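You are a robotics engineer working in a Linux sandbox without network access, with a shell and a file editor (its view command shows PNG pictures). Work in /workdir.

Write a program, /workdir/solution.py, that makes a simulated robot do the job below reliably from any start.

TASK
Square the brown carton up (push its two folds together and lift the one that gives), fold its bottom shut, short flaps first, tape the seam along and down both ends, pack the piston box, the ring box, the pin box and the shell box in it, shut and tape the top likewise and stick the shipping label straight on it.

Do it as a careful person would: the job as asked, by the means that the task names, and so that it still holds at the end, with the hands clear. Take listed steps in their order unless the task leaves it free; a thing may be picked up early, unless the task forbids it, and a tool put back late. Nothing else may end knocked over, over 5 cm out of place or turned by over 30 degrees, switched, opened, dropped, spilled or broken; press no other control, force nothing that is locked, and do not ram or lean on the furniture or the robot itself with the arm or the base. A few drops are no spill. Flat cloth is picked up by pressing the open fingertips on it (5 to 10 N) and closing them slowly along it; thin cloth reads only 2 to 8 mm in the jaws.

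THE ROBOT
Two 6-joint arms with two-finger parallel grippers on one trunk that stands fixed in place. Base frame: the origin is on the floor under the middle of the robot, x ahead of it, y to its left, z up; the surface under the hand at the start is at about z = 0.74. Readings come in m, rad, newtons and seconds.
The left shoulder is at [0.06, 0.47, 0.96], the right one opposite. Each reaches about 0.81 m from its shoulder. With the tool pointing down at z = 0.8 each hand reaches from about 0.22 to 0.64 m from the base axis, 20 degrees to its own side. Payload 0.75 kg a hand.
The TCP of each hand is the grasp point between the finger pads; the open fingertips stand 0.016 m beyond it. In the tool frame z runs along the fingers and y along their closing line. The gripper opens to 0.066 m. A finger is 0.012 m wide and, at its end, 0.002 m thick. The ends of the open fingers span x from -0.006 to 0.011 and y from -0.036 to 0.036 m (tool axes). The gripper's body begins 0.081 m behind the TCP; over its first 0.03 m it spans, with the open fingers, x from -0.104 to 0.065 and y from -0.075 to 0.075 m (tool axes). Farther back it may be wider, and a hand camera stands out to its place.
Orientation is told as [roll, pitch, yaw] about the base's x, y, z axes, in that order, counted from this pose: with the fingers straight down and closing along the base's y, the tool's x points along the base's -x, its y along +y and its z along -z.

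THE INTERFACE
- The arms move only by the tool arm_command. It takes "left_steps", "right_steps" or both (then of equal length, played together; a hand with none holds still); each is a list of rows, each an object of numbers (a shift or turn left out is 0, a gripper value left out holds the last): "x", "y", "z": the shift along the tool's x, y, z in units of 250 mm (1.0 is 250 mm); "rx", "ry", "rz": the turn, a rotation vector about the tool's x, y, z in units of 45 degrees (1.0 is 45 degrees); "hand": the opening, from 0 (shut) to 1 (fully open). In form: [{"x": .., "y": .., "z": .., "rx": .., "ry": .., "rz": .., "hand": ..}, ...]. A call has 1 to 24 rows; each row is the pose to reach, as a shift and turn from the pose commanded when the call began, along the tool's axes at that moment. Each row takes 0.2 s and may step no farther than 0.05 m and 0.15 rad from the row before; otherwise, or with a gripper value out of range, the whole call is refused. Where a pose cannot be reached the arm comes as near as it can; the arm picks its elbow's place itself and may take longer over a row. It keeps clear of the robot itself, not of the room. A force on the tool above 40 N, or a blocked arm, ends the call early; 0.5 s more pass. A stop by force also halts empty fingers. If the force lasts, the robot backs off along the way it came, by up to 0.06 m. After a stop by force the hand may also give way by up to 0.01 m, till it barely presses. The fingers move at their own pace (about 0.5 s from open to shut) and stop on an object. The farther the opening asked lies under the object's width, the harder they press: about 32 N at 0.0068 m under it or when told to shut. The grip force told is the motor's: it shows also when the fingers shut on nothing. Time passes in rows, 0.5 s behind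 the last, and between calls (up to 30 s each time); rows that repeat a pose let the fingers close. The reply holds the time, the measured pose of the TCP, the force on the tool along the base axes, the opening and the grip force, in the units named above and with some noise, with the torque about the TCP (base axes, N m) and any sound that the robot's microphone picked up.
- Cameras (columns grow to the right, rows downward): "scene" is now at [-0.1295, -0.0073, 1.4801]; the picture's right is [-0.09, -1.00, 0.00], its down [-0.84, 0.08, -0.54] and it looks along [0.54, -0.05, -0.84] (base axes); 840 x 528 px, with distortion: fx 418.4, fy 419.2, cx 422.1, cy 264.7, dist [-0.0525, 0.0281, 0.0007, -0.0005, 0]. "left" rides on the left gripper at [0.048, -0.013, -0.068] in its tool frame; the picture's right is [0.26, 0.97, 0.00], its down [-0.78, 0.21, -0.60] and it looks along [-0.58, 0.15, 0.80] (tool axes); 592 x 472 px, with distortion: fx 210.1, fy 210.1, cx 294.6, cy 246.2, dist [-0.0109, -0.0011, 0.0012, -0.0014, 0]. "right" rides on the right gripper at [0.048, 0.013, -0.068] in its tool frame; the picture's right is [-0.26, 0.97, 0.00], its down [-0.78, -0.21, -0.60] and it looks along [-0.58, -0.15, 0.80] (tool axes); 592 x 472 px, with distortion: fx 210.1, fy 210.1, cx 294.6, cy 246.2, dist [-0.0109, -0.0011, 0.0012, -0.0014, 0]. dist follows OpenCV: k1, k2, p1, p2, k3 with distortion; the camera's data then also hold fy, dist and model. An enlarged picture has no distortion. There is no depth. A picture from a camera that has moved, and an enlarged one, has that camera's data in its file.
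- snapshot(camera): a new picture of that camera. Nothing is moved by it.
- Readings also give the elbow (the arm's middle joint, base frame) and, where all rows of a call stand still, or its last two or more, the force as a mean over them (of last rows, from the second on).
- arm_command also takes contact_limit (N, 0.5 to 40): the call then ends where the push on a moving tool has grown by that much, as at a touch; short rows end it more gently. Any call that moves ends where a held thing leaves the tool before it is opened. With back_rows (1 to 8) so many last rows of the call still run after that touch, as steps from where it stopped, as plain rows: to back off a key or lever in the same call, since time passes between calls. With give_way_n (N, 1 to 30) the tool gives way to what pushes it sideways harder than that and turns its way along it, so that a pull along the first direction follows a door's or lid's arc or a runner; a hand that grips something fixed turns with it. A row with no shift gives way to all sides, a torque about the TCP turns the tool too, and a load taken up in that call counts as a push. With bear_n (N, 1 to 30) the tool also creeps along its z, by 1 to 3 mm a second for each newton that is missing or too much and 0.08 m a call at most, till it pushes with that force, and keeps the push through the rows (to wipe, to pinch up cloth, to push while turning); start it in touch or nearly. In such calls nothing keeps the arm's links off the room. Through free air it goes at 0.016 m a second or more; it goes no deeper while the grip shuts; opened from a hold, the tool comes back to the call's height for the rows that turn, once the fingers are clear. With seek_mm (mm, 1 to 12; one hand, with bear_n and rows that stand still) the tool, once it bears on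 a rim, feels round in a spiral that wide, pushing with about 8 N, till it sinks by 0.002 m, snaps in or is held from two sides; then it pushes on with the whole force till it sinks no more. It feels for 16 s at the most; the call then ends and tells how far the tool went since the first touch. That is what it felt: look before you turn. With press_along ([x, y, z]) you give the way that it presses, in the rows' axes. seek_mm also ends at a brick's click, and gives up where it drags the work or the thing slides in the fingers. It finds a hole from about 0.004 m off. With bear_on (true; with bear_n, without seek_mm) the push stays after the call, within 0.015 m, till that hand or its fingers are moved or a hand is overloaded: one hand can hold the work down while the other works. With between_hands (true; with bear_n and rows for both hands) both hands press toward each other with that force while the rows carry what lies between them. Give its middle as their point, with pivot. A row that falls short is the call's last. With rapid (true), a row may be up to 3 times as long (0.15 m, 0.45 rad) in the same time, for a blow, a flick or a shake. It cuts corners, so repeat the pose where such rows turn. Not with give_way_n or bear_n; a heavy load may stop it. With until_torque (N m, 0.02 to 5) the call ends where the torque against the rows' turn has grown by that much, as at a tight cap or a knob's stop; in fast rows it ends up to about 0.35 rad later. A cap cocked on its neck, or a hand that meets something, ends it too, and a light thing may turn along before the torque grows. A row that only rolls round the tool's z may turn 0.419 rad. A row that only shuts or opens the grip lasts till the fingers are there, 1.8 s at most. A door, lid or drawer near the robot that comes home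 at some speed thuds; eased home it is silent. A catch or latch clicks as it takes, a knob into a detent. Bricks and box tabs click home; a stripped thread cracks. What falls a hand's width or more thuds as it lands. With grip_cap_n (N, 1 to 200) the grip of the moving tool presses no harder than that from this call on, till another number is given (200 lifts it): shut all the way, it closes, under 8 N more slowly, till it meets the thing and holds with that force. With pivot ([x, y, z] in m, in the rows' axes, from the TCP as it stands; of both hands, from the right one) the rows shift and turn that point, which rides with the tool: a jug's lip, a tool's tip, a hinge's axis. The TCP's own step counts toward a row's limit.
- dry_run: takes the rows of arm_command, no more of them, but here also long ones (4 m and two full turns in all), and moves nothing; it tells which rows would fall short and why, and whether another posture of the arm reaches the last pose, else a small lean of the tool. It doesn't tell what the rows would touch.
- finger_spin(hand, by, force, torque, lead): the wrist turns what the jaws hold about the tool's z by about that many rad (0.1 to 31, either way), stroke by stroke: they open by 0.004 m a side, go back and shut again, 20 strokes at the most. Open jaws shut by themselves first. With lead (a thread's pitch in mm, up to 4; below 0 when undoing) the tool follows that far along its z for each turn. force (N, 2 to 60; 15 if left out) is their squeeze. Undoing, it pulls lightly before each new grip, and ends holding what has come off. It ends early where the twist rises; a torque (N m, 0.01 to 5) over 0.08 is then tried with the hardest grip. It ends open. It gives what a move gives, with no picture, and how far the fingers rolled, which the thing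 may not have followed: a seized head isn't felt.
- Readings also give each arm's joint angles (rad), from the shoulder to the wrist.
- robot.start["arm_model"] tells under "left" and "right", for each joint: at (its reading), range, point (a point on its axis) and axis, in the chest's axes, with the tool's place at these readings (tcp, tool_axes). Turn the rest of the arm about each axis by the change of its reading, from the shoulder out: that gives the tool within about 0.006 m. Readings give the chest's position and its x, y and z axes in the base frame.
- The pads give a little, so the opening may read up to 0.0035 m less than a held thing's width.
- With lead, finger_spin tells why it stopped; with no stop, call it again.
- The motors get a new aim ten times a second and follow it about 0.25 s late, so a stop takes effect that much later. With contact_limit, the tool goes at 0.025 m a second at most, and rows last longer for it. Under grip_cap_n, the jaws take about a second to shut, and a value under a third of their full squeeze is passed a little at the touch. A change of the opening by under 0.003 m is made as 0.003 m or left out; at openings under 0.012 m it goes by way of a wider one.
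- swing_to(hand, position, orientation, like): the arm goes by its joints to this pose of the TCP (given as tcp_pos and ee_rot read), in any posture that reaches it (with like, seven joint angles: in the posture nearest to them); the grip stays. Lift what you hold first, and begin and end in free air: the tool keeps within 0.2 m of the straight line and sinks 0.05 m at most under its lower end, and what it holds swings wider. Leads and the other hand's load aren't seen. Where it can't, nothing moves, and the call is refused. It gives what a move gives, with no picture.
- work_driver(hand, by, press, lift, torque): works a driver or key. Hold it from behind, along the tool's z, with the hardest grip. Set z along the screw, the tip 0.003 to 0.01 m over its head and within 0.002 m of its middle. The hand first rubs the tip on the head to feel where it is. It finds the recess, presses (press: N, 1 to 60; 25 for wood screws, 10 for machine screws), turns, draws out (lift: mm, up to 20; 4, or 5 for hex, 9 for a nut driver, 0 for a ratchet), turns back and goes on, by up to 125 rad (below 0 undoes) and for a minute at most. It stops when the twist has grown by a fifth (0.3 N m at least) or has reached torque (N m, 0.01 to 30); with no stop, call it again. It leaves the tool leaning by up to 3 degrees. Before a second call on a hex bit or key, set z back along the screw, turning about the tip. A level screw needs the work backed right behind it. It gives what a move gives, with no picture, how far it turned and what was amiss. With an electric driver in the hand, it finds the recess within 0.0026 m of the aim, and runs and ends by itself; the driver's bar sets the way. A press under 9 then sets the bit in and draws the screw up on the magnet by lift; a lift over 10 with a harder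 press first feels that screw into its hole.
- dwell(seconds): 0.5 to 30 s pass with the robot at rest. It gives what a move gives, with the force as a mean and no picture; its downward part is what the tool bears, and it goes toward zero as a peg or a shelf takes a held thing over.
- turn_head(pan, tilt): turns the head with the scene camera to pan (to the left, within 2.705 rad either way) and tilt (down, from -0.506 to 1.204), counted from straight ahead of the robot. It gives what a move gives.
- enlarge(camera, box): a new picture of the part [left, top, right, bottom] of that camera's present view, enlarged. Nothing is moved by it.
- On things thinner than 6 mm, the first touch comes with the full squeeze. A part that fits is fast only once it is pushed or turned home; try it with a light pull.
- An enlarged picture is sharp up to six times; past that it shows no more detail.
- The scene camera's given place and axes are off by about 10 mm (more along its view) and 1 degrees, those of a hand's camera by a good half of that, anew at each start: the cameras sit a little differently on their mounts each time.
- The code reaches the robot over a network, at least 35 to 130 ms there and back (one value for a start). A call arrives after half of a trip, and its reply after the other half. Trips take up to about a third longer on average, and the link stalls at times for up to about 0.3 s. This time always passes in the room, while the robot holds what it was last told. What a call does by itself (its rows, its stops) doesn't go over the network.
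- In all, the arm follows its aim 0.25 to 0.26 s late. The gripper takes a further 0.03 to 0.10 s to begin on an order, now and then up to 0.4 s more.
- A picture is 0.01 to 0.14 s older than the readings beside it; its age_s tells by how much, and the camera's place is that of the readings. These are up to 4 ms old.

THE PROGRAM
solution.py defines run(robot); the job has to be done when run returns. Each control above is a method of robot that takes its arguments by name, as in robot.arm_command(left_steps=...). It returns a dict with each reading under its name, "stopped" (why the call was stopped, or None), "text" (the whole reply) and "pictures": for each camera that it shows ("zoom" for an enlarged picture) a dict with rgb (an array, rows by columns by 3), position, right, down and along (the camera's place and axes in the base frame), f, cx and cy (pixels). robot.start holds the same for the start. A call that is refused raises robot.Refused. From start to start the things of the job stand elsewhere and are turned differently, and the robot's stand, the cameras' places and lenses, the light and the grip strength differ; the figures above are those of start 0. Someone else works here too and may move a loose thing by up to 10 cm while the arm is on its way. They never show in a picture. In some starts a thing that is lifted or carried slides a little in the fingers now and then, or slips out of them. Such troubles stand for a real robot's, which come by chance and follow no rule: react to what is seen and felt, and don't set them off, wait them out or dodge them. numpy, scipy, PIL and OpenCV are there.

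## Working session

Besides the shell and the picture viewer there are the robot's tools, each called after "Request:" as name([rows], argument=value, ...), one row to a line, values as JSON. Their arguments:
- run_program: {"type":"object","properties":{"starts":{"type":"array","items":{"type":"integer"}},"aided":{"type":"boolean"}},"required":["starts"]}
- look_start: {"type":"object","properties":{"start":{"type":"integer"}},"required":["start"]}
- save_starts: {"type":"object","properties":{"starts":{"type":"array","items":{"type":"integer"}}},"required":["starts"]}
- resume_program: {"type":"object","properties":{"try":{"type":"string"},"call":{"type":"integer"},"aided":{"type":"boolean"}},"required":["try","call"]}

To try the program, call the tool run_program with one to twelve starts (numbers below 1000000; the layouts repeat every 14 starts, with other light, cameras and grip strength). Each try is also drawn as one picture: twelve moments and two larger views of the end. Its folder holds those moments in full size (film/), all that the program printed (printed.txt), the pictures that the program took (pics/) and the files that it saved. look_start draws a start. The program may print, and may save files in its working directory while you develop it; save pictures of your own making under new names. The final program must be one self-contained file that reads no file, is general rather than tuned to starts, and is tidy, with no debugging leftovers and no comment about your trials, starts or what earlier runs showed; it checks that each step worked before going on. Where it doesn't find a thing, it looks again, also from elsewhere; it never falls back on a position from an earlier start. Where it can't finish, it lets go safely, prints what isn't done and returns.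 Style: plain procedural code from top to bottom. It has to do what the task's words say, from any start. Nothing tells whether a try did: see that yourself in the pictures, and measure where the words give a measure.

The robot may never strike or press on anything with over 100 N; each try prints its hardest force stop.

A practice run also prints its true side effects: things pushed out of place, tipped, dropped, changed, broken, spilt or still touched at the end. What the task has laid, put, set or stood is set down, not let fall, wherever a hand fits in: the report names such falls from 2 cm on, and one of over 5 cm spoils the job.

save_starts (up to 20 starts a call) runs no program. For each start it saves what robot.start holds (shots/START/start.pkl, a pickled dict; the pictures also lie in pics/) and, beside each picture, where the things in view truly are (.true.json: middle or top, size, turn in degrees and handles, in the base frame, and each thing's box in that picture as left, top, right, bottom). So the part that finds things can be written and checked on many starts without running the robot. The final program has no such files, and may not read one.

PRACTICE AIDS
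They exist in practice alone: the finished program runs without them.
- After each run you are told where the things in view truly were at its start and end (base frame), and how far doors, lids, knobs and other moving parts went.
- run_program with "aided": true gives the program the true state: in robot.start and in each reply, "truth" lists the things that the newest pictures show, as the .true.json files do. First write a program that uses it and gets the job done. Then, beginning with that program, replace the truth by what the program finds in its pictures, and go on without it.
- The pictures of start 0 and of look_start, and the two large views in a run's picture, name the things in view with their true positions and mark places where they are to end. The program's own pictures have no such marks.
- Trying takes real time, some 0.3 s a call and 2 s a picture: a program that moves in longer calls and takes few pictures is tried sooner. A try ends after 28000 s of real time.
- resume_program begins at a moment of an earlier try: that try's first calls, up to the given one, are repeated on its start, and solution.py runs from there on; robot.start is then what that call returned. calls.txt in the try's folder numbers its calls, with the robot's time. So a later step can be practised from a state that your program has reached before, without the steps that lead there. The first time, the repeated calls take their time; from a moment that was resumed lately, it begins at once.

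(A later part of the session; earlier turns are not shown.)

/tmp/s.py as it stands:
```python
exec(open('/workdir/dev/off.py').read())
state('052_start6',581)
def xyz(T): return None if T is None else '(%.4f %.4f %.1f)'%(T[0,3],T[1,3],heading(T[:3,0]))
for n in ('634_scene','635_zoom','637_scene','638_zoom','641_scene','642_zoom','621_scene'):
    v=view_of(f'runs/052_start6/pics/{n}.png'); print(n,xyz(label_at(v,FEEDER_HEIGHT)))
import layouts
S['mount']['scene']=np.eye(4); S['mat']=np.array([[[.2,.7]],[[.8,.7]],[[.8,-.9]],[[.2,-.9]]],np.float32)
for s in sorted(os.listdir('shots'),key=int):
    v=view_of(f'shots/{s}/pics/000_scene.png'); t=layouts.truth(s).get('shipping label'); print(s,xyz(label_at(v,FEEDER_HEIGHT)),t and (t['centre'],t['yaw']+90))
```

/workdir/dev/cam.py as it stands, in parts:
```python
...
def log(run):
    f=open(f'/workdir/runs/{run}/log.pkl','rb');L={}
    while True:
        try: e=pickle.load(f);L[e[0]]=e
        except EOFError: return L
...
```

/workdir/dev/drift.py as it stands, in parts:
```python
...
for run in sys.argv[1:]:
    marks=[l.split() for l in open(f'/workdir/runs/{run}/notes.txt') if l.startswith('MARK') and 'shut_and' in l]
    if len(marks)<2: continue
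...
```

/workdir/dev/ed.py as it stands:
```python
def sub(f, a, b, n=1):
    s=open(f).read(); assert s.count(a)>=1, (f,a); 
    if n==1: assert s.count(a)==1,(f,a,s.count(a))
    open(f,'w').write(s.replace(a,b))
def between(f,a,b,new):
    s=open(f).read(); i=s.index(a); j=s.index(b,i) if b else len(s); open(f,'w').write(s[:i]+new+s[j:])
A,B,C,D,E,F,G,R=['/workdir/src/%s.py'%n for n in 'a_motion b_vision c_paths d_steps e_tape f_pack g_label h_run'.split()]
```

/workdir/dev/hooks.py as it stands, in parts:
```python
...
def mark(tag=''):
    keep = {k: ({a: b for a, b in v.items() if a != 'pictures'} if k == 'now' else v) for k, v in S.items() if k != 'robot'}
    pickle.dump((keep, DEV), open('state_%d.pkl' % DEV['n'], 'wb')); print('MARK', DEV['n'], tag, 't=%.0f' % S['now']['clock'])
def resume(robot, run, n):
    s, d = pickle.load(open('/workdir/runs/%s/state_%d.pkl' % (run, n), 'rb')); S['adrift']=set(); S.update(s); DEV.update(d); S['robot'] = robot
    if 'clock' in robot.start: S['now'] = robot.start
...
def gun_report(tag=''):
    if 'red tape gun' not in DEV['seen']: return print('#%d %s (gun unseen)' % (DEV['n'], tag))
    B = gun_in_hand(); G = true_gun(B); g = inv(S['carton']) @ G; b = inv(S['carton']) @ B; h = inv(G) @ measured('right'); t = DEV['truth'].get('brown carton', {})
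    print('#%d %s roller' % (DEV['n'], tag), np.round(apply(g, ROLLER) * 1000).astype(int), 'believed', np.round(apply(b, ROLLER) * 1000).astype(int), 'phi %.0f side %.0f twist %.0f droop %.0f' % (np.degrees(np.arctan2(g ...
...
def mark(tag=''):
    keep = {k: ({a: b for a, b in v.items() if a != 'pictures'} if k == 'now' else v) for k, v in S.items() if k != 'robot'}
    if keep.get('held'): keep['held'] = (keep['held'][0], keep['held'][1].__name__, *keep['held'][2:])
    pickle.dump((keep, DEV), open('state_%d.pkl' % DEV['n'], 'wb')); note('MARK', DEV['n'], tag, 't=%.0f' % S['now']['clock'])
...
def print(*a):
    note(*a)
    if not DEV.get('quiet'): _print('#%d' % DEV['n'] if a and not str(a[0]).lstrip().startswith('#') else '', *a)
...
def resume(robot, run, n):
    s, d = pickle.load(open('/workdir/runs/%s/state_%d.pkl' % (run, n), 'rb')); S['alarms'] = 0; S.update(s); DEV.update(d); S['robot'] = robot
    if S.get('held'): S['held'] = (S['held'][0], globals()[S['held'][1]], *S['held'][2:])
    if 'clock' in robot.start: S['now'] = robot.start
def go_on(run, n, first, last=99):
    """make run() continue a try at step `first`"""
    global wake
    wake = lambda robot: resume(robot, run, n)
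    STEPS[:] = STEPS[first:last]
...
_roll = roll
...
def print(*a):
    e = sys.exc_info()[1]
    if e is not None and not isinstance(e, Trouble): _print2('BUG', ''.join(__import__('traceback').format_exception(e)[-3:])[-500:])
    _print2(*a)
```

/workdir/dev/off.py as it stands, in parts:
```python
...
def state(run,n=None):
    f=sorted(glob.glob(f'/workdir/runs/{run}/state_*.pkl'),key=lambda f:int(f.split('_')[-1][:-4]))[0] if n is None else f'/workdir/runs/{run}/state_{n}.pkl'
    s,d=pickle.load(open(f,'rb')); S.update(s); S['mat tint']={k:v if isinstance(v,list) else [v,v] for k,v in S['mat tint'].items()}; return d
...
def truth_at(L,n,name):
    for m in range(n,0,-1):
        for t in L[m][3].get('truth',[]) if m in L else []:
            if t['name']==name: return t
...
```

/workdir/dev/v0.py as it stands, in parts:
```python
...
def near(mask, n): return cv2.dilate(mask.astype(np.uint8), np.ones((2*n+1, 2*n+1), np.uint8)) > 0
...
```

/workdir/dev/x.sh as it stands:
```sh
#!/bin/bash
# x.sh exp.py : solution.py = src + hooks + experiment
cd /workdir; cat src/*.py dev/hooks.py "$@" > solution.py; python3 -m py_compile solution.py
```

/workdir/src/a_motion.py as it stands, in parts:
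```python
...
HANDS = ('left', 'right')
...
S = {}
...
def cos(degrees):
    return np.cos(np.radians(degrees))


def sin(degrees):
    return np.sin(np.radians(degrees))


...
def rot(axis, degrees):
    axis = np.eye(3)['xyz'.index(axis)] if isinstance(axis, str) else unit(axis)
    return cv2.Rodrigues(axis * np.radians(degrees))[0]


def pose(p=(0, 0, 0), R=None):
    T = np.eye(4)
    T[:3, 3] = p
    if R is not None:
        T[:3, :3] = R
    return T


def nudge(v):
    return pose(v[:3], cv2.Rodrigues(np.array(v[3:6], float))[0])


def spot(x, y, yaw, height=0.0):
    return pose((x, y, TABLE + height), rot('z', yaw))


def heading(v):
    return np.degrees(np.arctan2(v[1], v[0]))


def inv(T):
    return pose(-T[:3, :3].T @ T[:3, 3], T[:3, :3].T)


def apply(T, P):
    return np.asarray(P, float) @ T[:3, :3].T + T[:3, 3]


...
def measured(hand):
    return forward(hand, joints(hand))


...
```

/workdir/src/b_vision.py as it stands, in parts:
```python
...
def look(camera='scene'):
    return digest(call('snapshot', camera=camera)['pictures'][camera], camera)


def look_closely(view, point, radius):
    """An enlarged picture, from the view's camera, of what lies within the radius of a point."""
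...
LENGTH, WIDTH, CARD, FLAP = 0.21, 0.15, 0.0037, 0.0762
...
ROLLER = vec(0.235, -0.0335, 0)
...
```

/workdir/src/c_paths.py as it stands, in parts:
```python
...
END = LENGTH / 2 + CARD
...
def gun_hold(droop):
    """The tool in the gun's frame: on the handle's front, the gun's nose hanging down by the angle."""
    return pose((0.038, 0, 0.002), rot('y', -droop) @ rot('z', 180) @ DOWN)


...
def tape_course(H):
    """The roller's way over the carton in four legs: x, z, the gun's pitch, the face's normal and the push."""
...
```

View /workdir/m1.png

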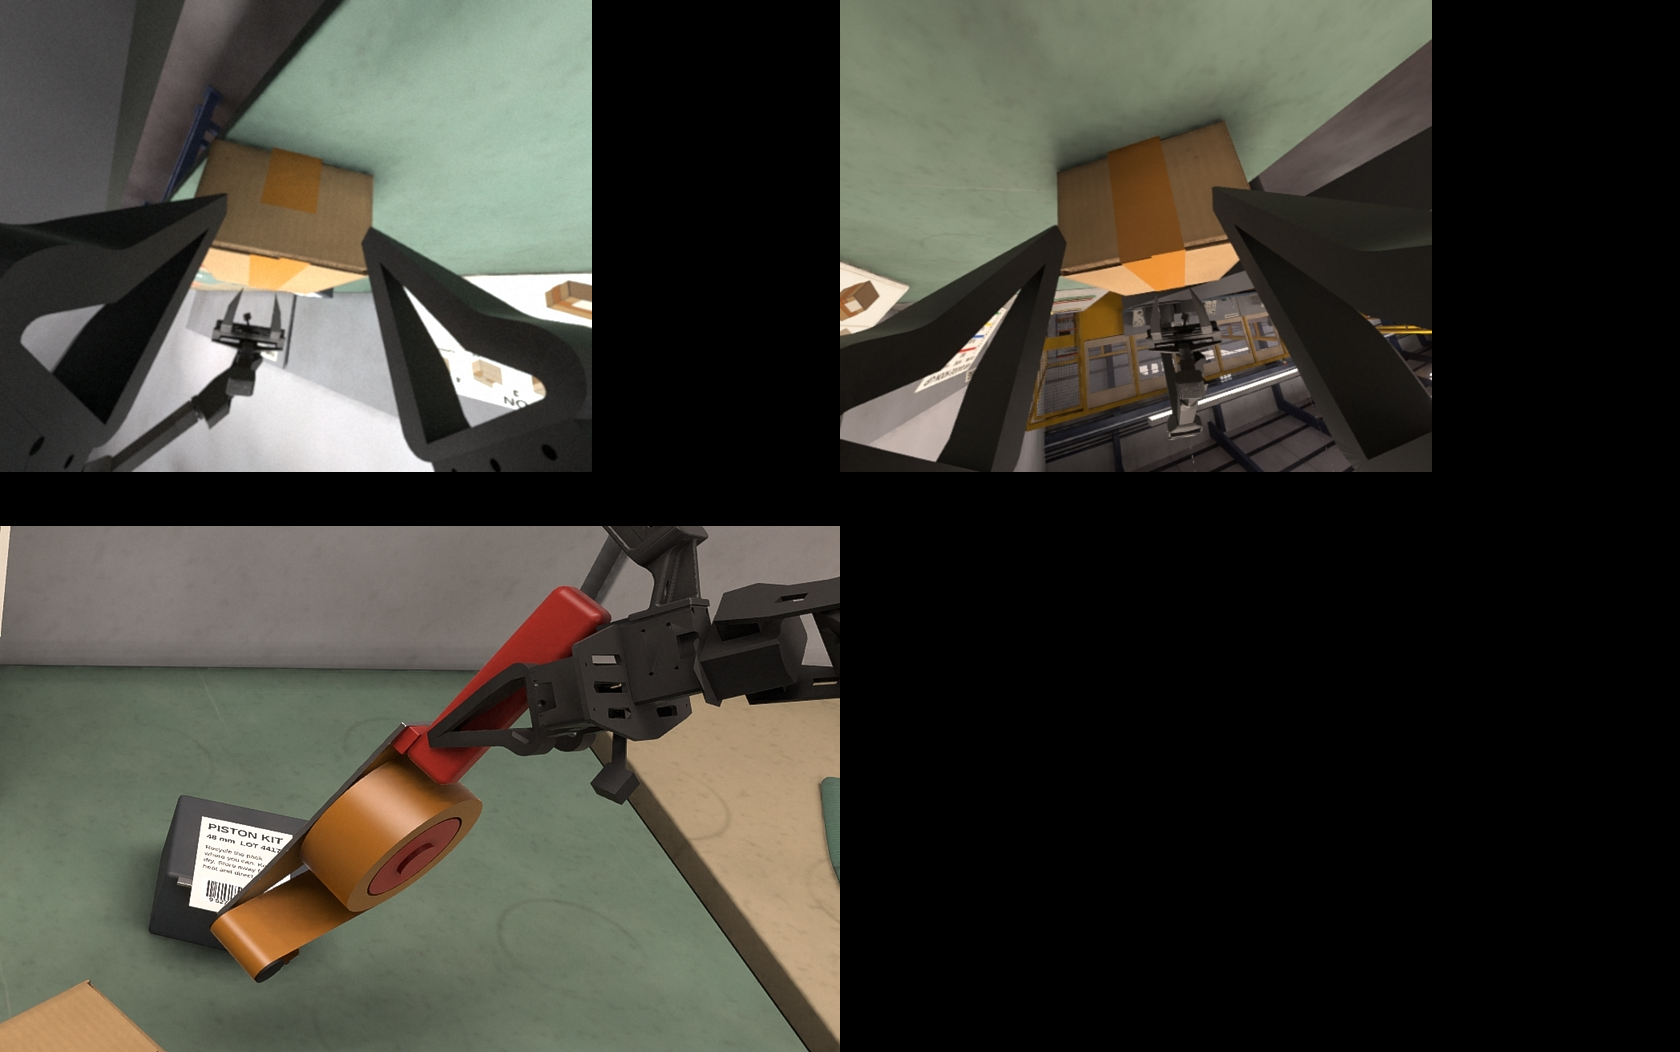

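```bash
cd /workdir && grep -H "snap, rip\|rip, snap" runs/06[0-9]*/notes.txt runs/070*/notes.txt | sed 's/runs\///; s/\/notes.txt//'
```

```text
062_start27:  #589 roll: heard: rip, snap, rip, rip
062_start27:  #594 roll: heard: rip, snap, rip
062_start27:  #595 roll: heard: snap, rip
063_start18:  #523 roll: heard: rip, snap, rip
063_start18:  #524 roll: heard: snap, rip
063_start29:  #314 roll: heard: rip, snap
065_start16:  #536 roll: heard: rip, snap, rip
065_start16:  #537 roll: heard: snap, rip
065_start43:  #572 roll: heard: rip, snap, rip, snap, rip, rip
065_start43:  #646 roll: heard: rip, snap, rip, snap, rip, rip
065_start47:  #556 roll: heard: rip, snap, rip, snap, rip, rip
065_start47:  #630 roll: heard: rip, snap, rip, snap, rip, rip
065_start55:  #513 roll: heard: rip, snap, rip, snap, rip, rip
065_start55:  #585 roll: heard: rip, snap, rip, snap, rip, rip
069_start1009:  #608 roll: heard: snap, rip, snap, rip
069_start1013:  #544 roll: heard: rip, snap, rip, snap, rip, rip
069_start1052:  #540 roll: heard: rip, snap, rip, snap, rip, rip
069_start1059:  #529 roll: heard: snap, rip, snap, rip
069_start48:  #505 roll: heard: rip, snap, rip, snap, rip, rip
069_start48:  #511 roll: heard: snap, rip, snap, rip
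069_start53:  #494 roll: heard: snap, rip, snap, rip
070_start100:  #530 roll: heard: rip, snap, rip, rip
070_start103:  #578 roll: heard: rip, snap, rip, snap, rip
070_start104:  #512 roll: heard: rip, snap, rip
070_start104:  #513 roll: heard: snap, rip
070_start106:  #568 roll: heard: rip, snap, rip, snap, rip, rip
070_start106:  #645 roll: heard: rip, snap, rip, snap, rip, rip
070_start106:  #722 roll: heard: rip, snap, rip, snap, rip, rip
070_start109:  #463 roll: heard: snap, rip, snap, rip
```

```bash
cd /workdir && cat > dev/near.py <<'EOF'
exec(open('/workdir/dev/off.py').read())
import re
from scipy.optimize import least_squares
def true_gun(t,prior):
    def res(v):
        G = prior @ nudge(v); y = np.radians(t['yaw'])
        return np.r_[(G[:3, 3] - t['handles'][0]) / 3e-4, (apply(G, (0.0934, 0.017, 0)) - t['centre']) / 3e-4,
                     (np.degrees(np.arccos(G[2, 2])) - t.get('tilt', 0)) / 0.3, (G[1, 0] * np.cos(y) - G[0, 0] * np.sin(y)) / 0.004, v[3:] / 0.1]
    return prior @ nudge(least_squares(res, np.zeros(6)).x)
for run in sys.argv[1:]:
    txt=open(f'/workdir/runs/{run}/notes.txt').read().split('\n')
    L=cam.log(run)
    legs=[(i,l) for i,l in enumerate(txt) if 'leg roller' in l]
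    for k in range(2,len(legs),3):
        n=int(legs[k][1].split()[0][1:]); n0=int(legs[k-1][1].split()[0][1:]); n00=int(legs[k-2][1].split()[0][1:])
        heard=[l.split('heard:')[1].strip() for l in txt[legs[k-1][0]:legs[k][0]] if 'heard' in l]
        c0,c1=[truth_at(L,m,'brown carton') for m in (n00,n)]
        print(run[4:],n,' '.join(legs[k][1].split()[2:]).split(' [0.')[0],'|',c1['yaw'],np.round((np.array(c1['centre'])-c0['centre'])*1000)[:2],heard)
EOF
python3 dev/near.py $(ls runs | grep '^069\|^070')
```

```text
start1009 340 roller [-116 5 159] believed [-105 0 176] phi 325 side -1 twist 1 droop 53 | -53.0 [2. 1.] ['rip', 'rip']
start1009 608 roller [-115 5 91] believed [-103 0 108] phi 326 side -1 twist 2 droop 54 | -59.0 [0. 0.] ['rip', 'snap, rip, snap, rip']
start1013 304 roller [-122 -5 162] believed [-102 0 180] phi 323 side -2 twist -4 droop 51 | -46.0 [1. 1.] ['rip']
start1013 550 roller [-123 -6 92] believed [-104 0 107] phi 324 side -2 twist 1 droop 52 | -55.0 [0. 0.] ['rip', 'rip']
start1021 237 roller [-119 13 161] believed [-106 0 176] phi 325 side 4 twist 1 droop 53 | -46.0 [2. 1.] ['rip', 'rip']
start1021 508 roller [-117 4 93] believed [-102 -1 105] phi 326 side 1 twist 2 droop 51 | -54.0 [1. 0.] ['rip', 'rip']
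start1044 317 roller [-116 8 162] believed [-106 0 175] phi 324 side -0 twist -0 droop 54 | -52.0 [2. 2.] ['rip', 'rip']
start1044 576 roller [-117 10 94] believed [-103 2 107] phi 325 side -0 twist 2 droop 54 | -59.0 [0. 0.] ['rip', 'rip']
start1052 267 roller [-121 -11 154] believed [-106 0 175] phi 323 side -2 twist -4 droop 52 | -48.0 [1. 0.] ['rip', 'rip']
start1052 546 roller [-116 -11 86] believed [-106 -1 102] phi 325 side -1 twist 0 droop 52 | -54.0 [0. 0.] ['rip', 'rip']
start1057 275 roller [-121 4 161] believed [-106 0 177] phi 325 side 1 twist -1 droop 50 | -43.0 [3. 3.] ['rip', 'rip']
start1057 525 roller [-119 5 88] believed [-105 -1 103] phi 326 side 2 twist 1 droop 52 | -52.0 [0. 0.] ['rip', 'rip']
start1059 286 roller [-121 -2 161] believed [-105 0 177] phi 325 side -1 twist 1 droop 53 | -46.0 [2. 2.] ['rip', 'rip']
start1059 529 roller [-120 6 84] believed [-106 1 103] phi 324 side 2 twist 1 droop 52 | -55.0 [0. 1.] ['rip', 'snap, rip, snap, rip']
start48 243 roller [-121 -3 153] believed [-105 -1 176] phi 323 side -1 twist -1 droop 53 | -50.0 [1. 2.] ['rip']
start48 511 roller [-119 -4 85] believed [-105 0 104] phi 325 side -2 twist 1 droop 53 | -58.0 [0. 0.] ['rip', 'snap, rip, snap, rip']
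start53 221 roller [-120 13 158] believed [-110 0 176] phi 324 side 3 twist -1 droop 52 | -44.0 [1. 1.] ['rip', 'rip']
start53 494 roller [-118 3 85] believed [-107 0 103] phi 324 side 1 twist 1 droop 51 | -52.0 [0. 0.] ['rip', 'snap, rip, snap, rip']
start100 270 roller [-121 -6 153] believed [-108 1 175] phi 324 side -1 twist -2 droop 52 | -47.0 [2. 2.] ['rip', 'rip']
start100 536 roller [-118 -4 88] believed [-111 1 101] phi 325 side -0 twist -0 droop 53 | -55.0 [0. 0.] ['rip', 'rip']
start101 323 roller [-120 -3 162] believed [-106 0 177] phi 324 side 1 twist -1 droop 50 | -44.0 [2. 2.] ['rip', 'rip']
start101 568 roller [-116 -2 93] believed [-103 0 106] phi 325 side 1 twist 0 droop 52 | -53.0 [0. 0.] ['rip']
start102 243 roller [-118 -4 164] believed [-105 0 178] phi 323 side -2 twist -2 droop 48 | -43.0 [2. 2.] ['rip', 'rip']
start102 569 roller [-118 2 91] believed [-106 -1 105] phi 324 side 1 twist 1 droop 51 | -51.0 [0. 0.] ['rip', 'rip']
start103 337 roller [-124 -5 161] believed [-106 1 177] phi 323 side -1 twist -5 droop 52 | -45.0 [0. 1.] ['rip', 'rip']
start103 584 roller [-122 -7 94] believed [-105 0 108] phi 324 side -1 twist 0 droop 53 | -54.0 [0. 0.] ['rip', 'rip']
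start104 243 roller [-122 0 154] believed [-106 -1 175] phi 323 side -1 twist -1 droop 50 | -50.0 [4. 3.] ['rip', 'rip']
start104 513 roller [-120 7 86] believed [-107 -1 104] phi 325 side 2 twist 2 droop 52 | -57.0 [0. 0.] ['rip, snap, rip', 'snap, rip']
start105 270 roller [-121 -3 161] believed [-106 0 177] phi 326 side -1 twist -1 droop 53 | -43.0 [2. 2.] ['rip', 'rip']
start105 556 roller [-120 -2 89] believed [-104 0 105] phi 326 side -0 twist 1 droop 53 | -51.0 [0. 0.] ['rip', 'rip']
start106 324 roller [-117 3 161] believed [-105 0 177] phi 324 side -1 twist -1 droop 53 | -51.0 [2. 1.] ['rip']
start106 574 roller [-115 4 94] believed [-101 -1 106] phi 325 side -1 twist 2 droop 55 | -58.0 [0. 0.] []
start106 651 roller [-115 1 93] believed [-102 0 106] phi 325 side -1 twist 3 droop 53 | -59.0 [0. 0.] []
start106 728 roller [-116 7 95] believed [-101 -1 110] phi 325 side 0 twist 3 droop 55 | -59.0 [0. 0.] ['rip', 'rip, rip']
start107 291 roller [-120 7 161] believed [-106 0 176] phi 325 side 1 twist -1 droop 51 | -46.0 [2. 3.] ['rip', 'rip']
start107 556 roller [-119 7 93] believed [-104 0 104] phi 326 side 1 twist 2 droop 52 | -54.0 [0. 0.] ['rip']
start108 248 roller [-115 -4 159] believed [-101 0 178] phi 326 side -3 twist -2 droop 50 | -44.0 [2. 2.] ['rip']
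start108 490 roller [-115 -1 89] believed [-103 1 105] phi 327 side -1 twist -1 droop 51 | -51.0 [0. 0.] ['rip']
start109 221 roller [-121 10 155] believed [-108 0 175] phi 323 side 2 twist -5 droop 51 | -44.0 [1. 1.] ['rip', 'rip']
start109 463 roller [-119 3 85] believed [-109 0 101] phi 324 side 1 twist 1 droop 51 | -52.0 [0. 0.] ['rip', 'snap, rip, snap, rip']
start110 272 roller [-116 12 164] believed [-103 0 178] phi 324 side 1 twist 1 droop 51 | -40.0 [2. 2.] ['rip']
start110 521 roller [-115 11 95] believed [-102 0 106] phi 326 side 1 twist 2 droop 50 | -44.0 [0. 0.] ['rip', 'rip']
start111 233 roller [-121 2 156] believed [-106 0 173] phi 324 side 0 twist 0 droop 53 | -46.0 [3. 3.] ['rip', 'rip']
```

```bash
cd /workdir && cat > dev/near2.py <<'EOF'
exec(open('/workdir/dev/near.py').read().split('for run in')[0])
def true_carton(L,n,Cb):
    t=truth_at(L,n,'brown carton'); best=None
    for turn in (0,180):
        for s in (1,-1):
            T=spot(t['centre'][0],t['centre'][1],t['yaw']+turn)@pose((0,s*(WIDTH/2+CARD/2),0))
            d=np.linalg.norm(T[:2,3]-Cb[:2,3])+np.linalg.norm(T[:3,0]-Cb[:3,0])
            if best is None or d<best[0]: best=(d,T)
    return best[1]
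for run in sys.argv[1:]:
    txt=open(f'/workdir/runs/{run}/notes.txt').read().split('\n')
    L=cam.log(run)
    legs=[(i,l) for i,l in enumerate(txt) if 'leg roller' in l]
    for k in range(2,len(legs),3):
        n=int(legs[k][1].split()[0][1:]); n0=int(legs[k-1][1].split()[0][1:])
        if k==2 and '-t' in os.environ.get('O',''): continue
        out=[]
        for m in range(n0,n+2):
            _,name,args,r,st=L[m]; S.update(st); S['now']=r
            tt=[t for t in r['truth'] if t['name']=='red tape gun']
            M=measured('right'); hold=gun_hold(52)
            if not tt: out.append('unseen'); continue
            G=true_gun(tt[0],M@inv(hold)); Cb=pose(apply(G,ROLLER),rot('z',truth_at(L,m,'brown carton')['yaw'])); Cb=spot(*apply(Cb,(0.115,0,0))[:2],heading(Cb[:3,0]))
            C=true_carton(L,m,Cb); g=inv(C)@G
            out.append('%s F%s %s'%(np.round(apply(g,ROLLER)*1000).astype(int),np.round(C[:3,:3].T@r['right_wrist_force']).astype(int),''.join(w[0] for l in r['text'].split('\n') if 'heard' in l for w in l.split('heard:')[1].split())))
        print(run[9:],n,' | '.join(out))
EOF
O=-t python3 dev/near2.py $(ls runs | grep '^070') 069_start1009 069_start48; python3 - <<'EOF'
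import sys; sys.path.insert(0,'/workdir/dev')
import cam
L=cam.log('070_start106')
print([t for t in L[574][3]['truth'] if 'carton' in t['name']][:3])
for n in (572,573,574,575,728,729): print(n,len(L[n][2]['right_steps']), L[n][3]['right_joint angles'], [l for l in L[n][3]['text'].split('\n') if 'reach' in l or 'block' in l or 'own' in l])
EOF
```

```text
100 536 [-97  -9 116] F[ 5 -5 -6] r | [-118   -8   58] F[-10   1  -1] r | [-116   -6   88] F[-6  0 -8] r | [-141   -6  175] F[-1  0 -6] 
101 568 [-108   -7  117] F[ 5 -3 -5]  | [-116    0   62] F[-6  0 -2] r | [-116    1   93] F[-3  1 -7]  | [-148    1  173] F[-5  3 -4] s
102 569 [-106   -3  118] F[ 5 -5 -6]  | [-117   -3   62] F[-7  0 -2] r | [-117   -3   91] F[-5  0 -7] r | [-150   -4  168] F[-3  2 -4] 
103 584 [-107   -6  117] F[ 5 -6 -6]  | [-118   -3   60] F[-7  1 -2] r | [-117   -4   94] F[-2 -1 -7] r | [-151   -2  174] F[-5  6 -2] s
104 513 [-110   -4  113] F[ 5 -5 -4]  | [-117    2   51] F[-7  1 -3] rsr | [-118    1   86] F[-7  1 -6] sr | [-154    3  174] F[-6  6 -2] 
105 556 [-107   -7  117] F[ 5 -4 -5]  | [-117   -6   60] F[-6  0 -2] r | [-118   -5   89] F[-3  0 -7] r | [-150   -5  163] F[-5  6 -3] 
106 574 [-107   -6  120] F[ 5 -4 -6]  | [-117   -3   66] F[-6  0 -2]  | [-118   -3   94] F[-2  0 -7]  | [-151   -3  168] F[-7  5 -1] 
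106 651 [-107   -8  117] F[ 6 -4 -5]  | [-117   -6   62] F[-5  0 -2]  | [-117   -7   93] F[-3 -1 -7]  | [-138   -7  167] F[-4  2 -4] 
106 728 [-109   -5  117] F[ 6 -3 -6]  | [-115   -2   66] F[-4  1 -6] r | [-117   -2   95] F[ 4 -2 -3] rr | [-122  -12   39] F[ 3  0 -3] 
107 556 [-109   -3  118] F[ 6 -3 -5]  | [-117    0   63] F[-5  0 -1] r | [-117    0   93] F[-4  1 -6]  | [-149    1  173] F[-6  5 -2] s
108 490 [-113   -8  113] F[ 4 -3 -5]  | [-117   -7   60] F[-5  1 -2] r | [-117   -7   89] F[-4  1 -7]  | [-152   -5  165] F[-5  5 -2] s
109 463 [-98  -6 116] F[ 5 -5 -4] r | [-117   -2   55] F[-9  1 -2] r | [-116   -3   85] F[-6  0 -8] srsr | [-146    3  168] F[-5  6 -2] r
110 521 [-113   -1  118] F[ 5 -3 -5]  | [-118    1   67] F[-6  1 -2] r | [-118    3   95] F[-3  0 -7] r | [-151    4  171] F[-4  4 -4] s
1009 608 [-108   -8  115] F[ 6 -4 -6]  | [-117   -5   63] F[-5  0 -2] r | [-118   -6   91] F[-2 -1 -7] srsr | [-153   -7  163] F[-6  5 -1] 
48 511 [-104  -12  115] F[ 5 -3 -3]  | [-115   -9   56] F[-6  2 -2] r | [-117  -11   85] F[-2 -1 -7] srsr | [-155  -10  174] F[-7  6 -1] s
[{'name': 'brown carton', 'centre': [0.407, -0.125, 0.792], 'size': [0.21, 0.101, 0.004], 'yaw': -58.0, 'tilt': 90, 'foot_top_z': [0.742, 0.843]}, {'name': 'brown carton front top flap', 'centre': [0.375, -0.144, 0.843], 'handles': [[0.349, -0.16, 0.842]], 'moves': 'turns', 'axis': [0.52, -0.85, 0.0], 'pivot': [0.407, -0.125, 0.843], 'now': 90.5, 'shut_open': [90.0, 0.0]}, {'name': 'brown carton left top flap', 'centre': [0.309, -0.108, 0.835], 'handles': [[0.325, -0.132, 0.832]], 'moves': 'turns', 'axis': [0.83, 0.56, 0.0], 'pivot': [0.287, -0.076, 0.839], 'now': 95.8, 'shut_open': [90.0, 0.0]}]
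572 14 [1.506, 0.424, 0.0, 1.248, -0.794, 1.477, 0.838] []
573 24 [1.621, 1.049, 0.0, 0.63, -1.063, 1.824, 0.59] []
574 7 [1.621, 1.044, 0.0, 0.548, -1.089, 1.868, 0.499] []
575 24 [1.454, 0.311, 0.0, 1.157, -0.674, 1.47, 0.771] []
728 8 [1.62, 1.157, 0.0, 0.297, -1.134, 1.922, 0.374] []
729 24 [1.616, 1.131, 0.0, 0.492, -1.014, 1.841, 0.536] ['stopped in row 5 (right hand): the arm was blocked; the commanded pose is now the measured one']
```

```bash
cd /workdir && cat dev/drift.py | head -30; grep -h "^plan" runs/070*/notes.txt; cat > /tmp/v.py <<'EOF'
exec(open('/workdir/dev/off.py').read())
for run,a,b in (('070_start106',520,568),('070_start106',270,318),('070_start107',500,552)):
    L=cam.log(run); last=None; out=[]
    for n in range(a,b):
        t=[t for t in L[n][3].get('truth',[]) if t['name']=='brown carton']
        if t:
            k=(t[0]['centre'][0],t[0]['centre'][1],t[0]['yaw'])
            if k!=last: out.append('%d%s %s'%(n,''.join(h[0] for h in HANDS if h+'_steps' in L[n][2]),k))
            last=k
    print(run,' '.join(out))
EOF
python3 /tmp/v.py
```

```text
"""how far the carton moves while its top's long flaps are folded"""
exec(open('/workdir/dev/off.py').read())
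for run in sys.argv[1:]:
    marks=[l.split() for l in open(f'/workdir/runs/{run}/notes.txt') if l.startswith('MARK') and 'shut_and' in l]
    if len(marks)<2: continue
    L=log_of(run); a=int(marks[1][1]); out=[]; first=None
    for n in range(a+20,a+60):
        if n not in L: break
        _,nm,args,r,st=L[n]; c=next((t for t in r.get('truth',[]) if t['name']=='brown carton'),None)
        if c is None: continue
        T=spot(*c['centre'][:2],c['yaw'])@pose((0,-0.0768,0))
        if first is None and nm=='arm_command' and args.get('left_steps',[{}])[0].get('hand')==0 and 'right_steps' in args: first=(n,T)
        if first and first[0]<n<first[0]+12 and nm=='arm_command':
            d=inv(first[1])@T; out.append('%s%d,%d,%d'%(''.join(h[0] for h in HANDS if h+'_steps' in args),d[0,3]*1000,d[1,3]*1000,round(heading(d[:3,0]))))
    if first: print(run,'(%.3f %.3f %.0f)'%(*first[1][:2,3],heading(first[1][:3,0])),' '.join(out))
plan (0.419 0.020 -90) (0.380 0.020 -90) (0.395 -0.150 -49)
plan (0.380 0.020 -90) (0.380 0.020 -90) (0.365 -0.150 -46)
plan (0.405 0.020 -90) (0.380 0.020 -90) (0.365 -0.150 -46)
plan (0.380 0.020 -90) (0.380 0.020 -90) (0.350 -0.150 -46)
plan (0.405 0.060 -90) (0.380 0.020 -90) (0.350 -0.180 -52)
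plan (0.405 0.060 -90) (0.380 0.020 -90) (0.365 -0.150 -46)
plan (0.405 0.020 -90) (0.380 0.020 -90) (0.335 -0.180 -55)
plan (0.405 0.100 -90) (0.380 0.020 -90) (0.350 -0.150 -49)
plan (0.405 0.060 -90) (0.380 0.020 -90) (0.365 -0.150 -46)
plan (0.396 0.100 -90) (0.381 0.020 -90) (0.380 -0.135 -46)
plan (0.405 0.140 -90) (0.380 0.020 -90) (0.350 -0.120 -43)
plan (0.405 0.100 -90) (0.380 0.020 -90) (0.350 -0.150 -49)
070_start106 520lr (0.465, 0.026, -91.0) 533lr (0.464, 0.024, -94.0) 534lr (0.417, -0.108, -63.0) 535lr (0.406, -0.132, -57.0) 543lr (0.413, -0.125, -60.0) 544l (0.413, -0.126, -60.0) 545r (0.409, -0.125, -59.0) 546l (0.407, -0.125, -58.0)
070_start106 270lr (0.308, 0.024, -89.0) 284lr (0.309, 0.024, -88.0) 285lr (0.282, -0.185, -58.0) 286lr (0.279, -0.225, -51.0) 295l (0.277, -0.226, -51.0) 296r (0.275, -0.227, -51.0) 317r (0.274, -0.227, -51.0)
070_start107 500lr (0.451, 0.023, -90.0) 517lr (0.452, 0.02, -93.0) 518lr (0.419, -0.078, -58.0) 519lr (0.41, -0.094, -51.0) 527lr (0.416, -0.091, -55.0) 528l (0.412, -0.093, -55.0) 529r (0.407, -0.095, -54.0)
```

```bash
cd /workdir && cat > dev/e1.py <<'EOF'
go_on('070_start106', 508, 12, 13)
_roll2 = roll
def roll(C, leg, speed=0.04):
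    if len(leg) == 8:
        mark('down'); print('marked')
        for step in leg:
            h = _roll(C, [step], speed); gun_report('%s %s' % (np.round(step, 3), h))
        raise SystemExit
    return _roll2(C, leg, speed)
_run = run
def run(robot):
    try: _run(robot)
    except SystemExit: pass
EOF
dev/x.sh dev/e1.py
```

```text
(no output)
```

Request:
resume_program(try="070_start106", call=508, aided=true)

```text
start 106: the program ran to its end; ended at 1047 s after 72 calls; force stops 0; side effects: pk carton front top is still touched; pk gun is still touched; picture: runs/071_start106/film.png
truly, at the start (base frame, m): brown carton middle [0.416, -0.106, 0.742], turned -83.0 degrees; piston box middle [0.634, -0.082, 0.766], turned 2.0 degrees; brown carton inside top [0.372, -0.111, 0.818], turned -83.0 degrees; ring box middle [0.333, 0.078, 0.75], turned -26.0 degrees; pin box middle [0.419, 0.105, 0.752], turned -49.0 degrees; shell box middle [0.456, 0.272, 0.754], turned 23.0 degrees; shipping label middle [0.612, -0.371, 0.815], turned -108.0 degrees; brown carton back bottom flap middle [0.347, -0.266, 0.751], turned to 0.0 degrees (shut 90.0, open 0.0); brown carton back wall middle [0.435, -0.254, 0.751], turned to 178.0 degrees (shut 90.0, open 0.0); brown carton front bottom flap middle [0.328, -0.117, 0.742], turned to 0.0 degrees (shut 90.0, open 0.0); brown carton left bottom flap middle [0.328, -0.086, 0.748], turned to 0.0 degrees (shut 90.0, open 0.0); brown carton left wall middle [0.412, -0.076, 0.748], turned to 2.0 degrees (shut 90.0, open 0.0); brown carton back top flap middle [0.523, -0.243, 0.751], turned to 0.0 degrees (shut 90.0, open 0.0); brown carton front top flap middle [0.504, -0.095, 0.742], turned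 to 0.0 degrees (shut 90.0, open 0.0); brown carton left top flap middle [0.496, -0.065, 0.748], turned to 0.0 degrees (shut 90.0, open 0.0); label feeder middle [0.636, -0.379, 0.777], turned -108.0 degrees
truly, at the end (base frame, m): brown carton middle [0.405, -0.125, 0.792], turned -58.0 degrees; brown carton inside top [0.339, -0.166, 0.748], turned -58.0 degrees; ring box middle [0.394, -0.183, 0.757], turned -148.0 degrees; pin box middle [0.331, -0.141, 0.759], turned 123.0 degrees; shell box middle [0.371, -0.122, 0.76], turned 123.0 degrees; shipping label middle [0.612, -0.371, 0.815], turned -108.0 degrees; brown carton front top flap middle [0.372, -0.145, 0.843], turned to 90.5 degrees (shut 90.0, open 0.0); brown carton left top flap middle [0.306, -0.109, 0.836], turned to 95.3 degrees (shut 90.0, open 0.0); red tape gun middle [0.231, 0.008, 0.956], turned -59.0 degrees; brown carton back top flap middle [0.31, -0.192, 0.843], turned to 90.3 degrees (shut 90.0, open 0.0); brown carton left wall middle [0.285, -0.078, 0.792], turned to 87.4 degrees (shut 90.0, open 0.0); brown carton front bottom flap middle [0.372, -0.145, 0.742], turned to 90.1 degrees (shut 90.0, open 0.0); brown carton right top flap middle [0.376, -0.228, 0.836], turned to 94.1 degrees (shut 90.0, open 0.0); brown carton left bottom flap middle [0.306, -0.109, 0.745], turned to 89.7 degrees (shut 90.0, open 0.0); brown carton back bottom flap middle [0.31, -0.192, 0.742], turned to 90.1 degrees (shut 90.0, open 0.0); brown carton back wall middle [0.277, -0.212, 0.792], turned to 92.6 degrees (shut 90.0, open 0.0)
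truly, parts that move: brown carton back bottom flap turns from 90 (shut) to 0 (open) degrees: 0 at the start, 0 to 90.5 on the way, 90.1 at the end; brown carton back wall turns from 90 (shut) to 0 (open) degrees: 178 at the start, 45 to 178 on the way, 92.6 at the end; brown carton front bottom flap turns from 90 (shut) to 0 (open) degrees: 0 at the start, 0 to 90.6 on the way, 90.1 at the end; brown carton left bottom flap turns from 90 (shut) to 0 (open) degrees: 0 at the start, 0 to 163.8 on the way, 89.7 at the end; brown carton left wall turns from 90 (shut) to 0 (open) degrees: 2 at the start, 2 to 135 on the way, 87.4 at the end; brown carton back top flap turns from 90 (shut) to 0 (open) degrees: 0 at the start, -126.7 to 90.4 on the way, 90.3 at the end; brown carton front top flap turns from 90 (shut) to 0 (open) degrees: 0 at the start, -110.4 to 90.5 on the way, 90.5 at the end; brown carton left top flap turns from 90 (shut) to 0 (open) degrees: 0 at the start, 0 to 165.3 on the way, 95.3 at the end
#572 marked
 #573 [ -0.121   0.107 320.    135.      0.   ]  roller [-132    5  120] believed [-130   -1  117] phi 319 side 0 twist 0 droop 55 [0.404, -0.125, 0.792] -58.0
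 #574 [ -0.115   0.097 325.    180.      0.   ]  roller [-131    3   99] believed [-128   -1   97] phi 324 side -0 twist 1 droop 54 [0.404, -0.125, 0.792] -58.0
 #575 [ -0.112   0.079 325.    180.      0.   ]  roller [-127    5   81] believed [-124    0   79] phi 324 side 0 twist 0 droop 54 [0.404, -0.125, 0.792] -58.0
 #576 [ -0.109   0.075 325.    180.      5.5  ]  roller [-115    4   85] believed [-105    1   92] phi 326 side -1 twist 2 droop 54 [0.404, -0.125, 0.792] -58.0
 #577 [ -0.109   0.065 325.    180.      5.5  ]  roller [-115    5   72] believed [-102    2   83] phi 326 side -1 twist 2 droop 54 [0.404, -0.125, 0.792] -58.0
 #578 [ -0.109   0.051 325.    180.      5.5  ]  roller [-115    4   57] believed [-101    2   69] phi 325 side -1 twist 2 droop 54 [0.405, -0.125, 0.792] -58.0
 #579 [ -0.109   0.07  325.    180.      5.5  ] heard: snap, rip roller [-116    3   71] believed [-101    0   84] phi 325 side -1 twist 2 droop 54 [0.405, -0.125, 0.792] -58.0
 #580 [ -0.109   0.091 325.    180.      5.5  ]  roller [-115    4   94] believed [-102    0  106] phi 325 side -1 twist 2 droop 54 [0.405, -0.125, 0.792] -58.0
```

```bash
cd /workdir && cat > dev/e1.py <<'EOF'
def run(robot):
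    resume(robot, '071_start106', 572)
    C, H = S['carton'], S['rim']
    up, along, down, off = tape_course(H)
    _roll(C, down[:3])
    for force, pitch in ((5.5, 325), (7.5, 325), (5.5, 332), (5.5, 318), (9, 325)):
        for z in (0.03, 0.044, 0.014):
            h = _roll(C, [(-END, H - z, pitch, 180, force)]); gun_report('%s %s' % ((force, pitch, z), h))
        if h: break
    look_closely(look(), apply(C, (-END, 0, 0.05)), 0.1)
EOF
dev/x.sh dev/e1.py
```

```text
(no output)
```

Request:
resume_program(try="071_start106", call=572, aided=true)

```text
start 106: the program ran to its end; ended at 1048 s after 9 calls; force stops 0; side effects: pk carton front top is still touched; pk gun is still touched; picture: runs/072_start106/film.png
truly, at the start (base frame, m): brown carton middle [0.416, -0.106, 0.742], turned -83.0 degrees; piston box middle [0.634, -0.082, 0.766], turned 2.0 degrees; brown carton inside top [0.372, -0.111, 0.818], turned -83.0 degrees; ring box middle [0.333, 0.078, 0.75], turned -26.0 degrees; pin box middle [0.419, 0.105, 0.752], turned -49.0 degrees; shell box middle [0.456, 0.272, 0.754], turned 23.0 degrees; shipping label middle [0.612, -0.371, 0.815], turned -108.0 degrees; brown carton back bottom flap middle [0.347, -0.266, 0.751], turned to 0.0 degrees (shut 90.0, open 0.0); brown carton back wall middle [0.435, -0.254, 0.751], turned to 178.0 degrees (shut 90.0, open 0.0); brown carton front bottom flap middle [0.328, -0.117, 0.742], turned to 0.0 degrees (shut 90.0, open 0.0); brown carton left bottom flap middle [0.328, -0.086, 0.748], turned to 0.0 degrees (shut 90.0, open 0.0); brown carton left wall middle [0.412, -0.076, 0.748], turned to 2.0 degrees (shut 90.0, open 0.0); brown carton back top flap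 middle [0.523, -0.243, 0.751], turned to 0.0 degrees (shut 90.0, open 0.0); brown carton front top flap middle [0.504, -0.095, 0.742], turned to 0.0 degrees (shut 90.0, open 0.0); brown carton left top flap middle [0.496, -0.065, 0.748], turned to 0.0 degrees (shut 90.0, open 0.0); label feeder middle [0.636, -0.379, 0.777], turned -108.0 degrees
truly, at the end (base frame, m): brown carton middle [0.405, -0.125, 0.792], turned -58.0 degrees; ring box middle [0.394, -0.183, 0.757], turned -148.0 degrees; pin box middle [0.331, -0.141, 0.759], turned 123.0 degrees; shell box middle [0.371, -0.122, 0.76], turned 123.0 degrees; shipping label middle [0.612, -0.371, 0.815], turned -108.0 degrees; brown carton front top flap middle [0.372, -0.145, 0.843], turned to 90.5 degrees (shut 90.0, open 0.0); brown carton left top flap middle [0.306, -0.109, 0.836], turned to 95.3 degrees (shut 90.0, open 0.0); red tape gun middle [0.226, 0.007, 0.956], turned -60.0 degrees; brown carton back top flap middle [0.31, -0.192, 0.843], turned to 90.3 degrees (shut 90.0, open 0.0); brown carton left wall middle [0.285, -0.078, 0.792], turned to 87.4 degrees (shut 90.0, open 0.0); brown carton front bottom flap middle [0.372, -0.146, 0.742], turned to 90.1 degrees (shut 90.0, open 0.0); brown carton right top flap middle [0.376, -0.228, 0.836], turned to 94.1 degrees (shut 90.0, open 0.0); brown carton left bottom flap middle [0.306, -0.109, 0.745], turned to 89.7 degrees (shut 90.0, open 0.0); brown carton back wall middle [0.277, -0.212, 0.792], turned to 92.6 degrees (shut 90.0, open 0.0); brown carton right bottom flap middle [0.376, -0.228, 0.745], turned to 89.8 degrees (shut 90.0, open 0.0); brown carton right wall middle [0.397, -0.26, 0.792], turned to 87.4 degrees (shut 90.0, open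 0.0)
truly, parts that move: brown carton back bottom flap turns from 90 (shut) to 0 (open) degrees: 0 at the start, 0 to 90.2 on the way, 90.1 at the end; brown carton back wall turns from 90 (shut) to 0 (open) degrees: 178 at the start, 92.6 to 178 on the way, 92.6 at the end; brown carton front bottom flap turns from 90 (shut) to 0 (open) degrees: 0 at the start, 0 to 90.3 on the way, 90.1 at the end; brown carton left bottom flap turns from 90 (shut) to 0 (open) degrees: 0 at the start, 0 to 90 on the way, 89.7 at the end; brown carton left wall turns from 90 (shut) to 0 (open) degrees: 2 at the start, 2 to 87.4 on the way, 87.4 at the end; brown carton back top flap turns from 90 (shut) to 0 (open) degrees: 0 at the start, -72.8 to 90.4 on the way, 90.3 at the end; brown carton front top flap turns from 90 (shut) to 0 (open) degrees: 0 at the start, -62.9 to 90.5 on the way, 90.5 at the end; brown carton left top flap turns from 90 (shut) to 0 (open) degrees: 0 at the start, 0 to 165.3 on the way, 95.3 at the end
 #574 (5.5, 325, 0.03)  roller [-115    4   81] believed [-103    1   92] phi 325 side -0 twist 2 droop 54 [0.404, -0.125, 0.792] -58.0
 #575 (5.5, 325, 0.044)  roller [-115    4   69] believed [-101    1   81] phi 325 side -1 twist 2 droop 54 [0.404, -0.125, 0.792] -58.0
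 #576 (5.5, 325, 0.014)  roller [-116    5   93] believed [-101    0  106] phi 325 side -1 twist 2 droop 54 [0.405, -0.125, 0.792] -58.0
 #577 (7.5, 325, 0.03) heard: rip roller [-116    4   85] believed [-100    0  100] phi 326 side -1 twist 1 droop 54 [0.405, -0.125, 0.792] -58.0
 #578 (7.5, 325, 0.044) heard: rip roller [-115    3   69] believed [-99   1  84] phi 326 side -2 twist -2 droop 53 [0.405, -0.125, 0.792] -58.0
 #579 (7.5, 325, 0.014) heard: rip roller [-117    1   94] believed [-98   0 112] phi 325 side -2 twist -2 droop 53 [0.405, -0.125, 0.792] -58.0
```

```bash
cd /workdir && cat dev/tails.py; python3 dev/tails.py $(ls runs | grep '^069\|^070') 2>&1 | tail -50
```

```text
"""lengths of the tape's tails, from the hands' pictures"""
exec(open('/workdir/dev/off.py').read())
_cv=carton_view
for run in sys.argv[1:]:
    state(run); L=log_of(run); out=[]
    for n in sorted(L):
        if n<150 or n+1 not in L: continue
        if L[n][1]=='snapshot' and L[n][2]['camera']=='left' and L[n+1][1]=='snapshot' and L[n+1][2]['camera']=='right':
            t=truth_at(L,n,'brown carton'); H=ON_FLAPS if t['centre'][2]>0.83 else ON_BOTTOM
            zs=[m for m in range(n-8,n) if L[m][1]=='enlarge']; v=view_at(run,zs[-2]); carton_view=lambda view:(view,carton_mask(view))
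            r=find_standing(v,H,spot(0.36,-0.15,-46),[SHUT]); 
            if r is None: out.append('?'); continue
            Cc=r[0] if r[0][:2,0]@(0.4,-1)>0 else r[0]@pose(R=rot('z',180))
            v=view_at(run,zs[-1]); ys=np.arange(-0.05,0.05,0.001); offs=[]
            for x in (-0.085,0.085):
                p=pixels(v,apply(Cc,[(x,y,H+CARD) for y in ys])).round().astype(int); p=np.clip(p,0,np.subtract(v['mat'].shape[::-1],1)); offs.append(ys[v['orange'][p[:,1],p[:,0]]].mean()*1000)
            tails=[]
            for k,hand in enumerate(HANDS):
                v=view_at(run,n+k); zz=np.arange(0.004,0.09,0.001); best=[]
                for y in (-0.008,0,0.008):
                    p=pixels(v,apply(Cc,[(SIDE[hand]*END,y+offs[k]/1000,H+CARD-z) for z in zz])).round().astype(int); o=v['orange'][p[:,1],p[:,0]]
                    best.append(zz[o].max()*1000 if o.any() else 0)
                tails.append(np.median(best))
            out.append('%s near %.0f far %.0f off %.0f,%.0f'%('B' if H==ON_FLAPS else 'T',*tails,*offs))
    print(run,' | '.join(out),flush=True)
Traceback (most recent call last):
  File "/workdir/dev/tails.py", line 11, in <module>
    r=find_standing(v,H,spot(0.36,-0.15,-46),[SHUT]);
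  File "/workdir/src/b_vision.py", line 370, in find_standing
    view, mask = carton_view(view)
                 ~~~~~~~~~~~^^^^^^
  File "/workdir/dev/tails.py", line 10, in <lambda>
    zs=[m for m in range(n-8,n) if L[m][1]=='enlarge']; v=view_at(run,zs[-2]); carton_view=lambda view:(view,carton_mask(view))
                                                                                                             ~~~~~~~~~~~^^^^^^
  File "/workdir/src/b_vision.py", line 314, in carton_mask
    if on_mat(middle) > 0 and area_of(view, mask, middle) > 0.012:
       ~~~~~~^^^^^^^^
  File "/workdir/src/b_vision.py", line 263, in on_mat
    return cv2.pointPolygonTest(S['mat'], (float(point[0]), float(point[1])), True)
                                ~^^^^^^^
KeyError: 'mat'
```

```bash
cd /workdir && python3 - <<'EOF'
exec(open('/workdir/dev/ed.py').read())
sub('/workdir/dev/off.py',"key=lambda f:int(f.split('_')[-1][:-4]))[0]","key=lambda f:int(f.split('_')[-1][:-4]))[1]")
sub('/workdir/dev/tails.py',"""                    best.append(zz[o].max()*1000 if o.any() else 0)""","""                    gap=np.nonzero(np.convolve(~o,np.ones(4),'valid')[6:]==4)[0]; best.append(zz[gap[0]+6]*1000 if len(gap) else 90)""")
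EOF
python3 dev/tails.py $(ls runs | grep '^069\|^070') 2>&1 | tail -50
```

```text
069_start1009 B near 62 far 65 off -1,-1 | T near 90 far 90 off 0,-1
069_start1013 B near 61 far 64 off 0,-1 | T near 90 far 90 off 1,-1
069_start1021 B near 61 far 64 off 0,-2 | T near 90 far 90 off 0,-0
069_start1044 B near 61 far 63 off -0,-1 | T near 90 far 90 off 0,-0
069_start1052 B near 62 far 64 off -0,-1 | T near 90 far 90 off 0,-1
069_start1057 B near 62 far 65 off 0,-1 | T near 90 far 90 off 0,-1
069_start1059 B near 57 far 65 off 0,-1 | T near 90 far 90 off 0,-1
069_start48 B near 61 far 64 off 0,-1 | T near 90 far 90 off 0,-1
069_start53 B near 63 far 66 off -1,-0 | T near 90 far 90 off -0,-1
070_start100 B near 62 far 63 off -0,-1 | T near 90 far 90 off 0,-1
070_start101 B near 62 far 62 off -2,-1 | T near 90 far 90 off 0,-1
070_start102 B near 61 far 62 off 0,-1 | T near 90 far 90 off 0,-1
070_start103 B near 61 far 63 off 0,-0 | T near 90 far 90 off 0,0
070_start104 B near 61 far 64 off -0,-0 | T near 90 far 90 off 0,-1
070_start105 B near 62 far 65 off 0,-1 | T near 90 far 90 off 0,-0
070_start106 B near 61 far 64 off -0,-1 | T near 10 far 90 off 0,-1 | T near 10 far 90 off 0,-1 | T near 10 far 90 off 0,-1 | T near 10 far 90 off 0,-1
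070_start107 B near 57 far 66 off -0,-1 | T near 90 far 90 off 0,-1
070_start108 B near 61 far 62 off 0,-1 | T near 90 far 90 off 0,-1
070_start109 B near 64 far 65 off -1,-1 | T near 90 far 90 off 0,-1
070_start110 B near 60 far 61 off 0,-1 | T near 90 far 90 off -0,0
070_start111 B near 62 far 64 off 0,-1
```

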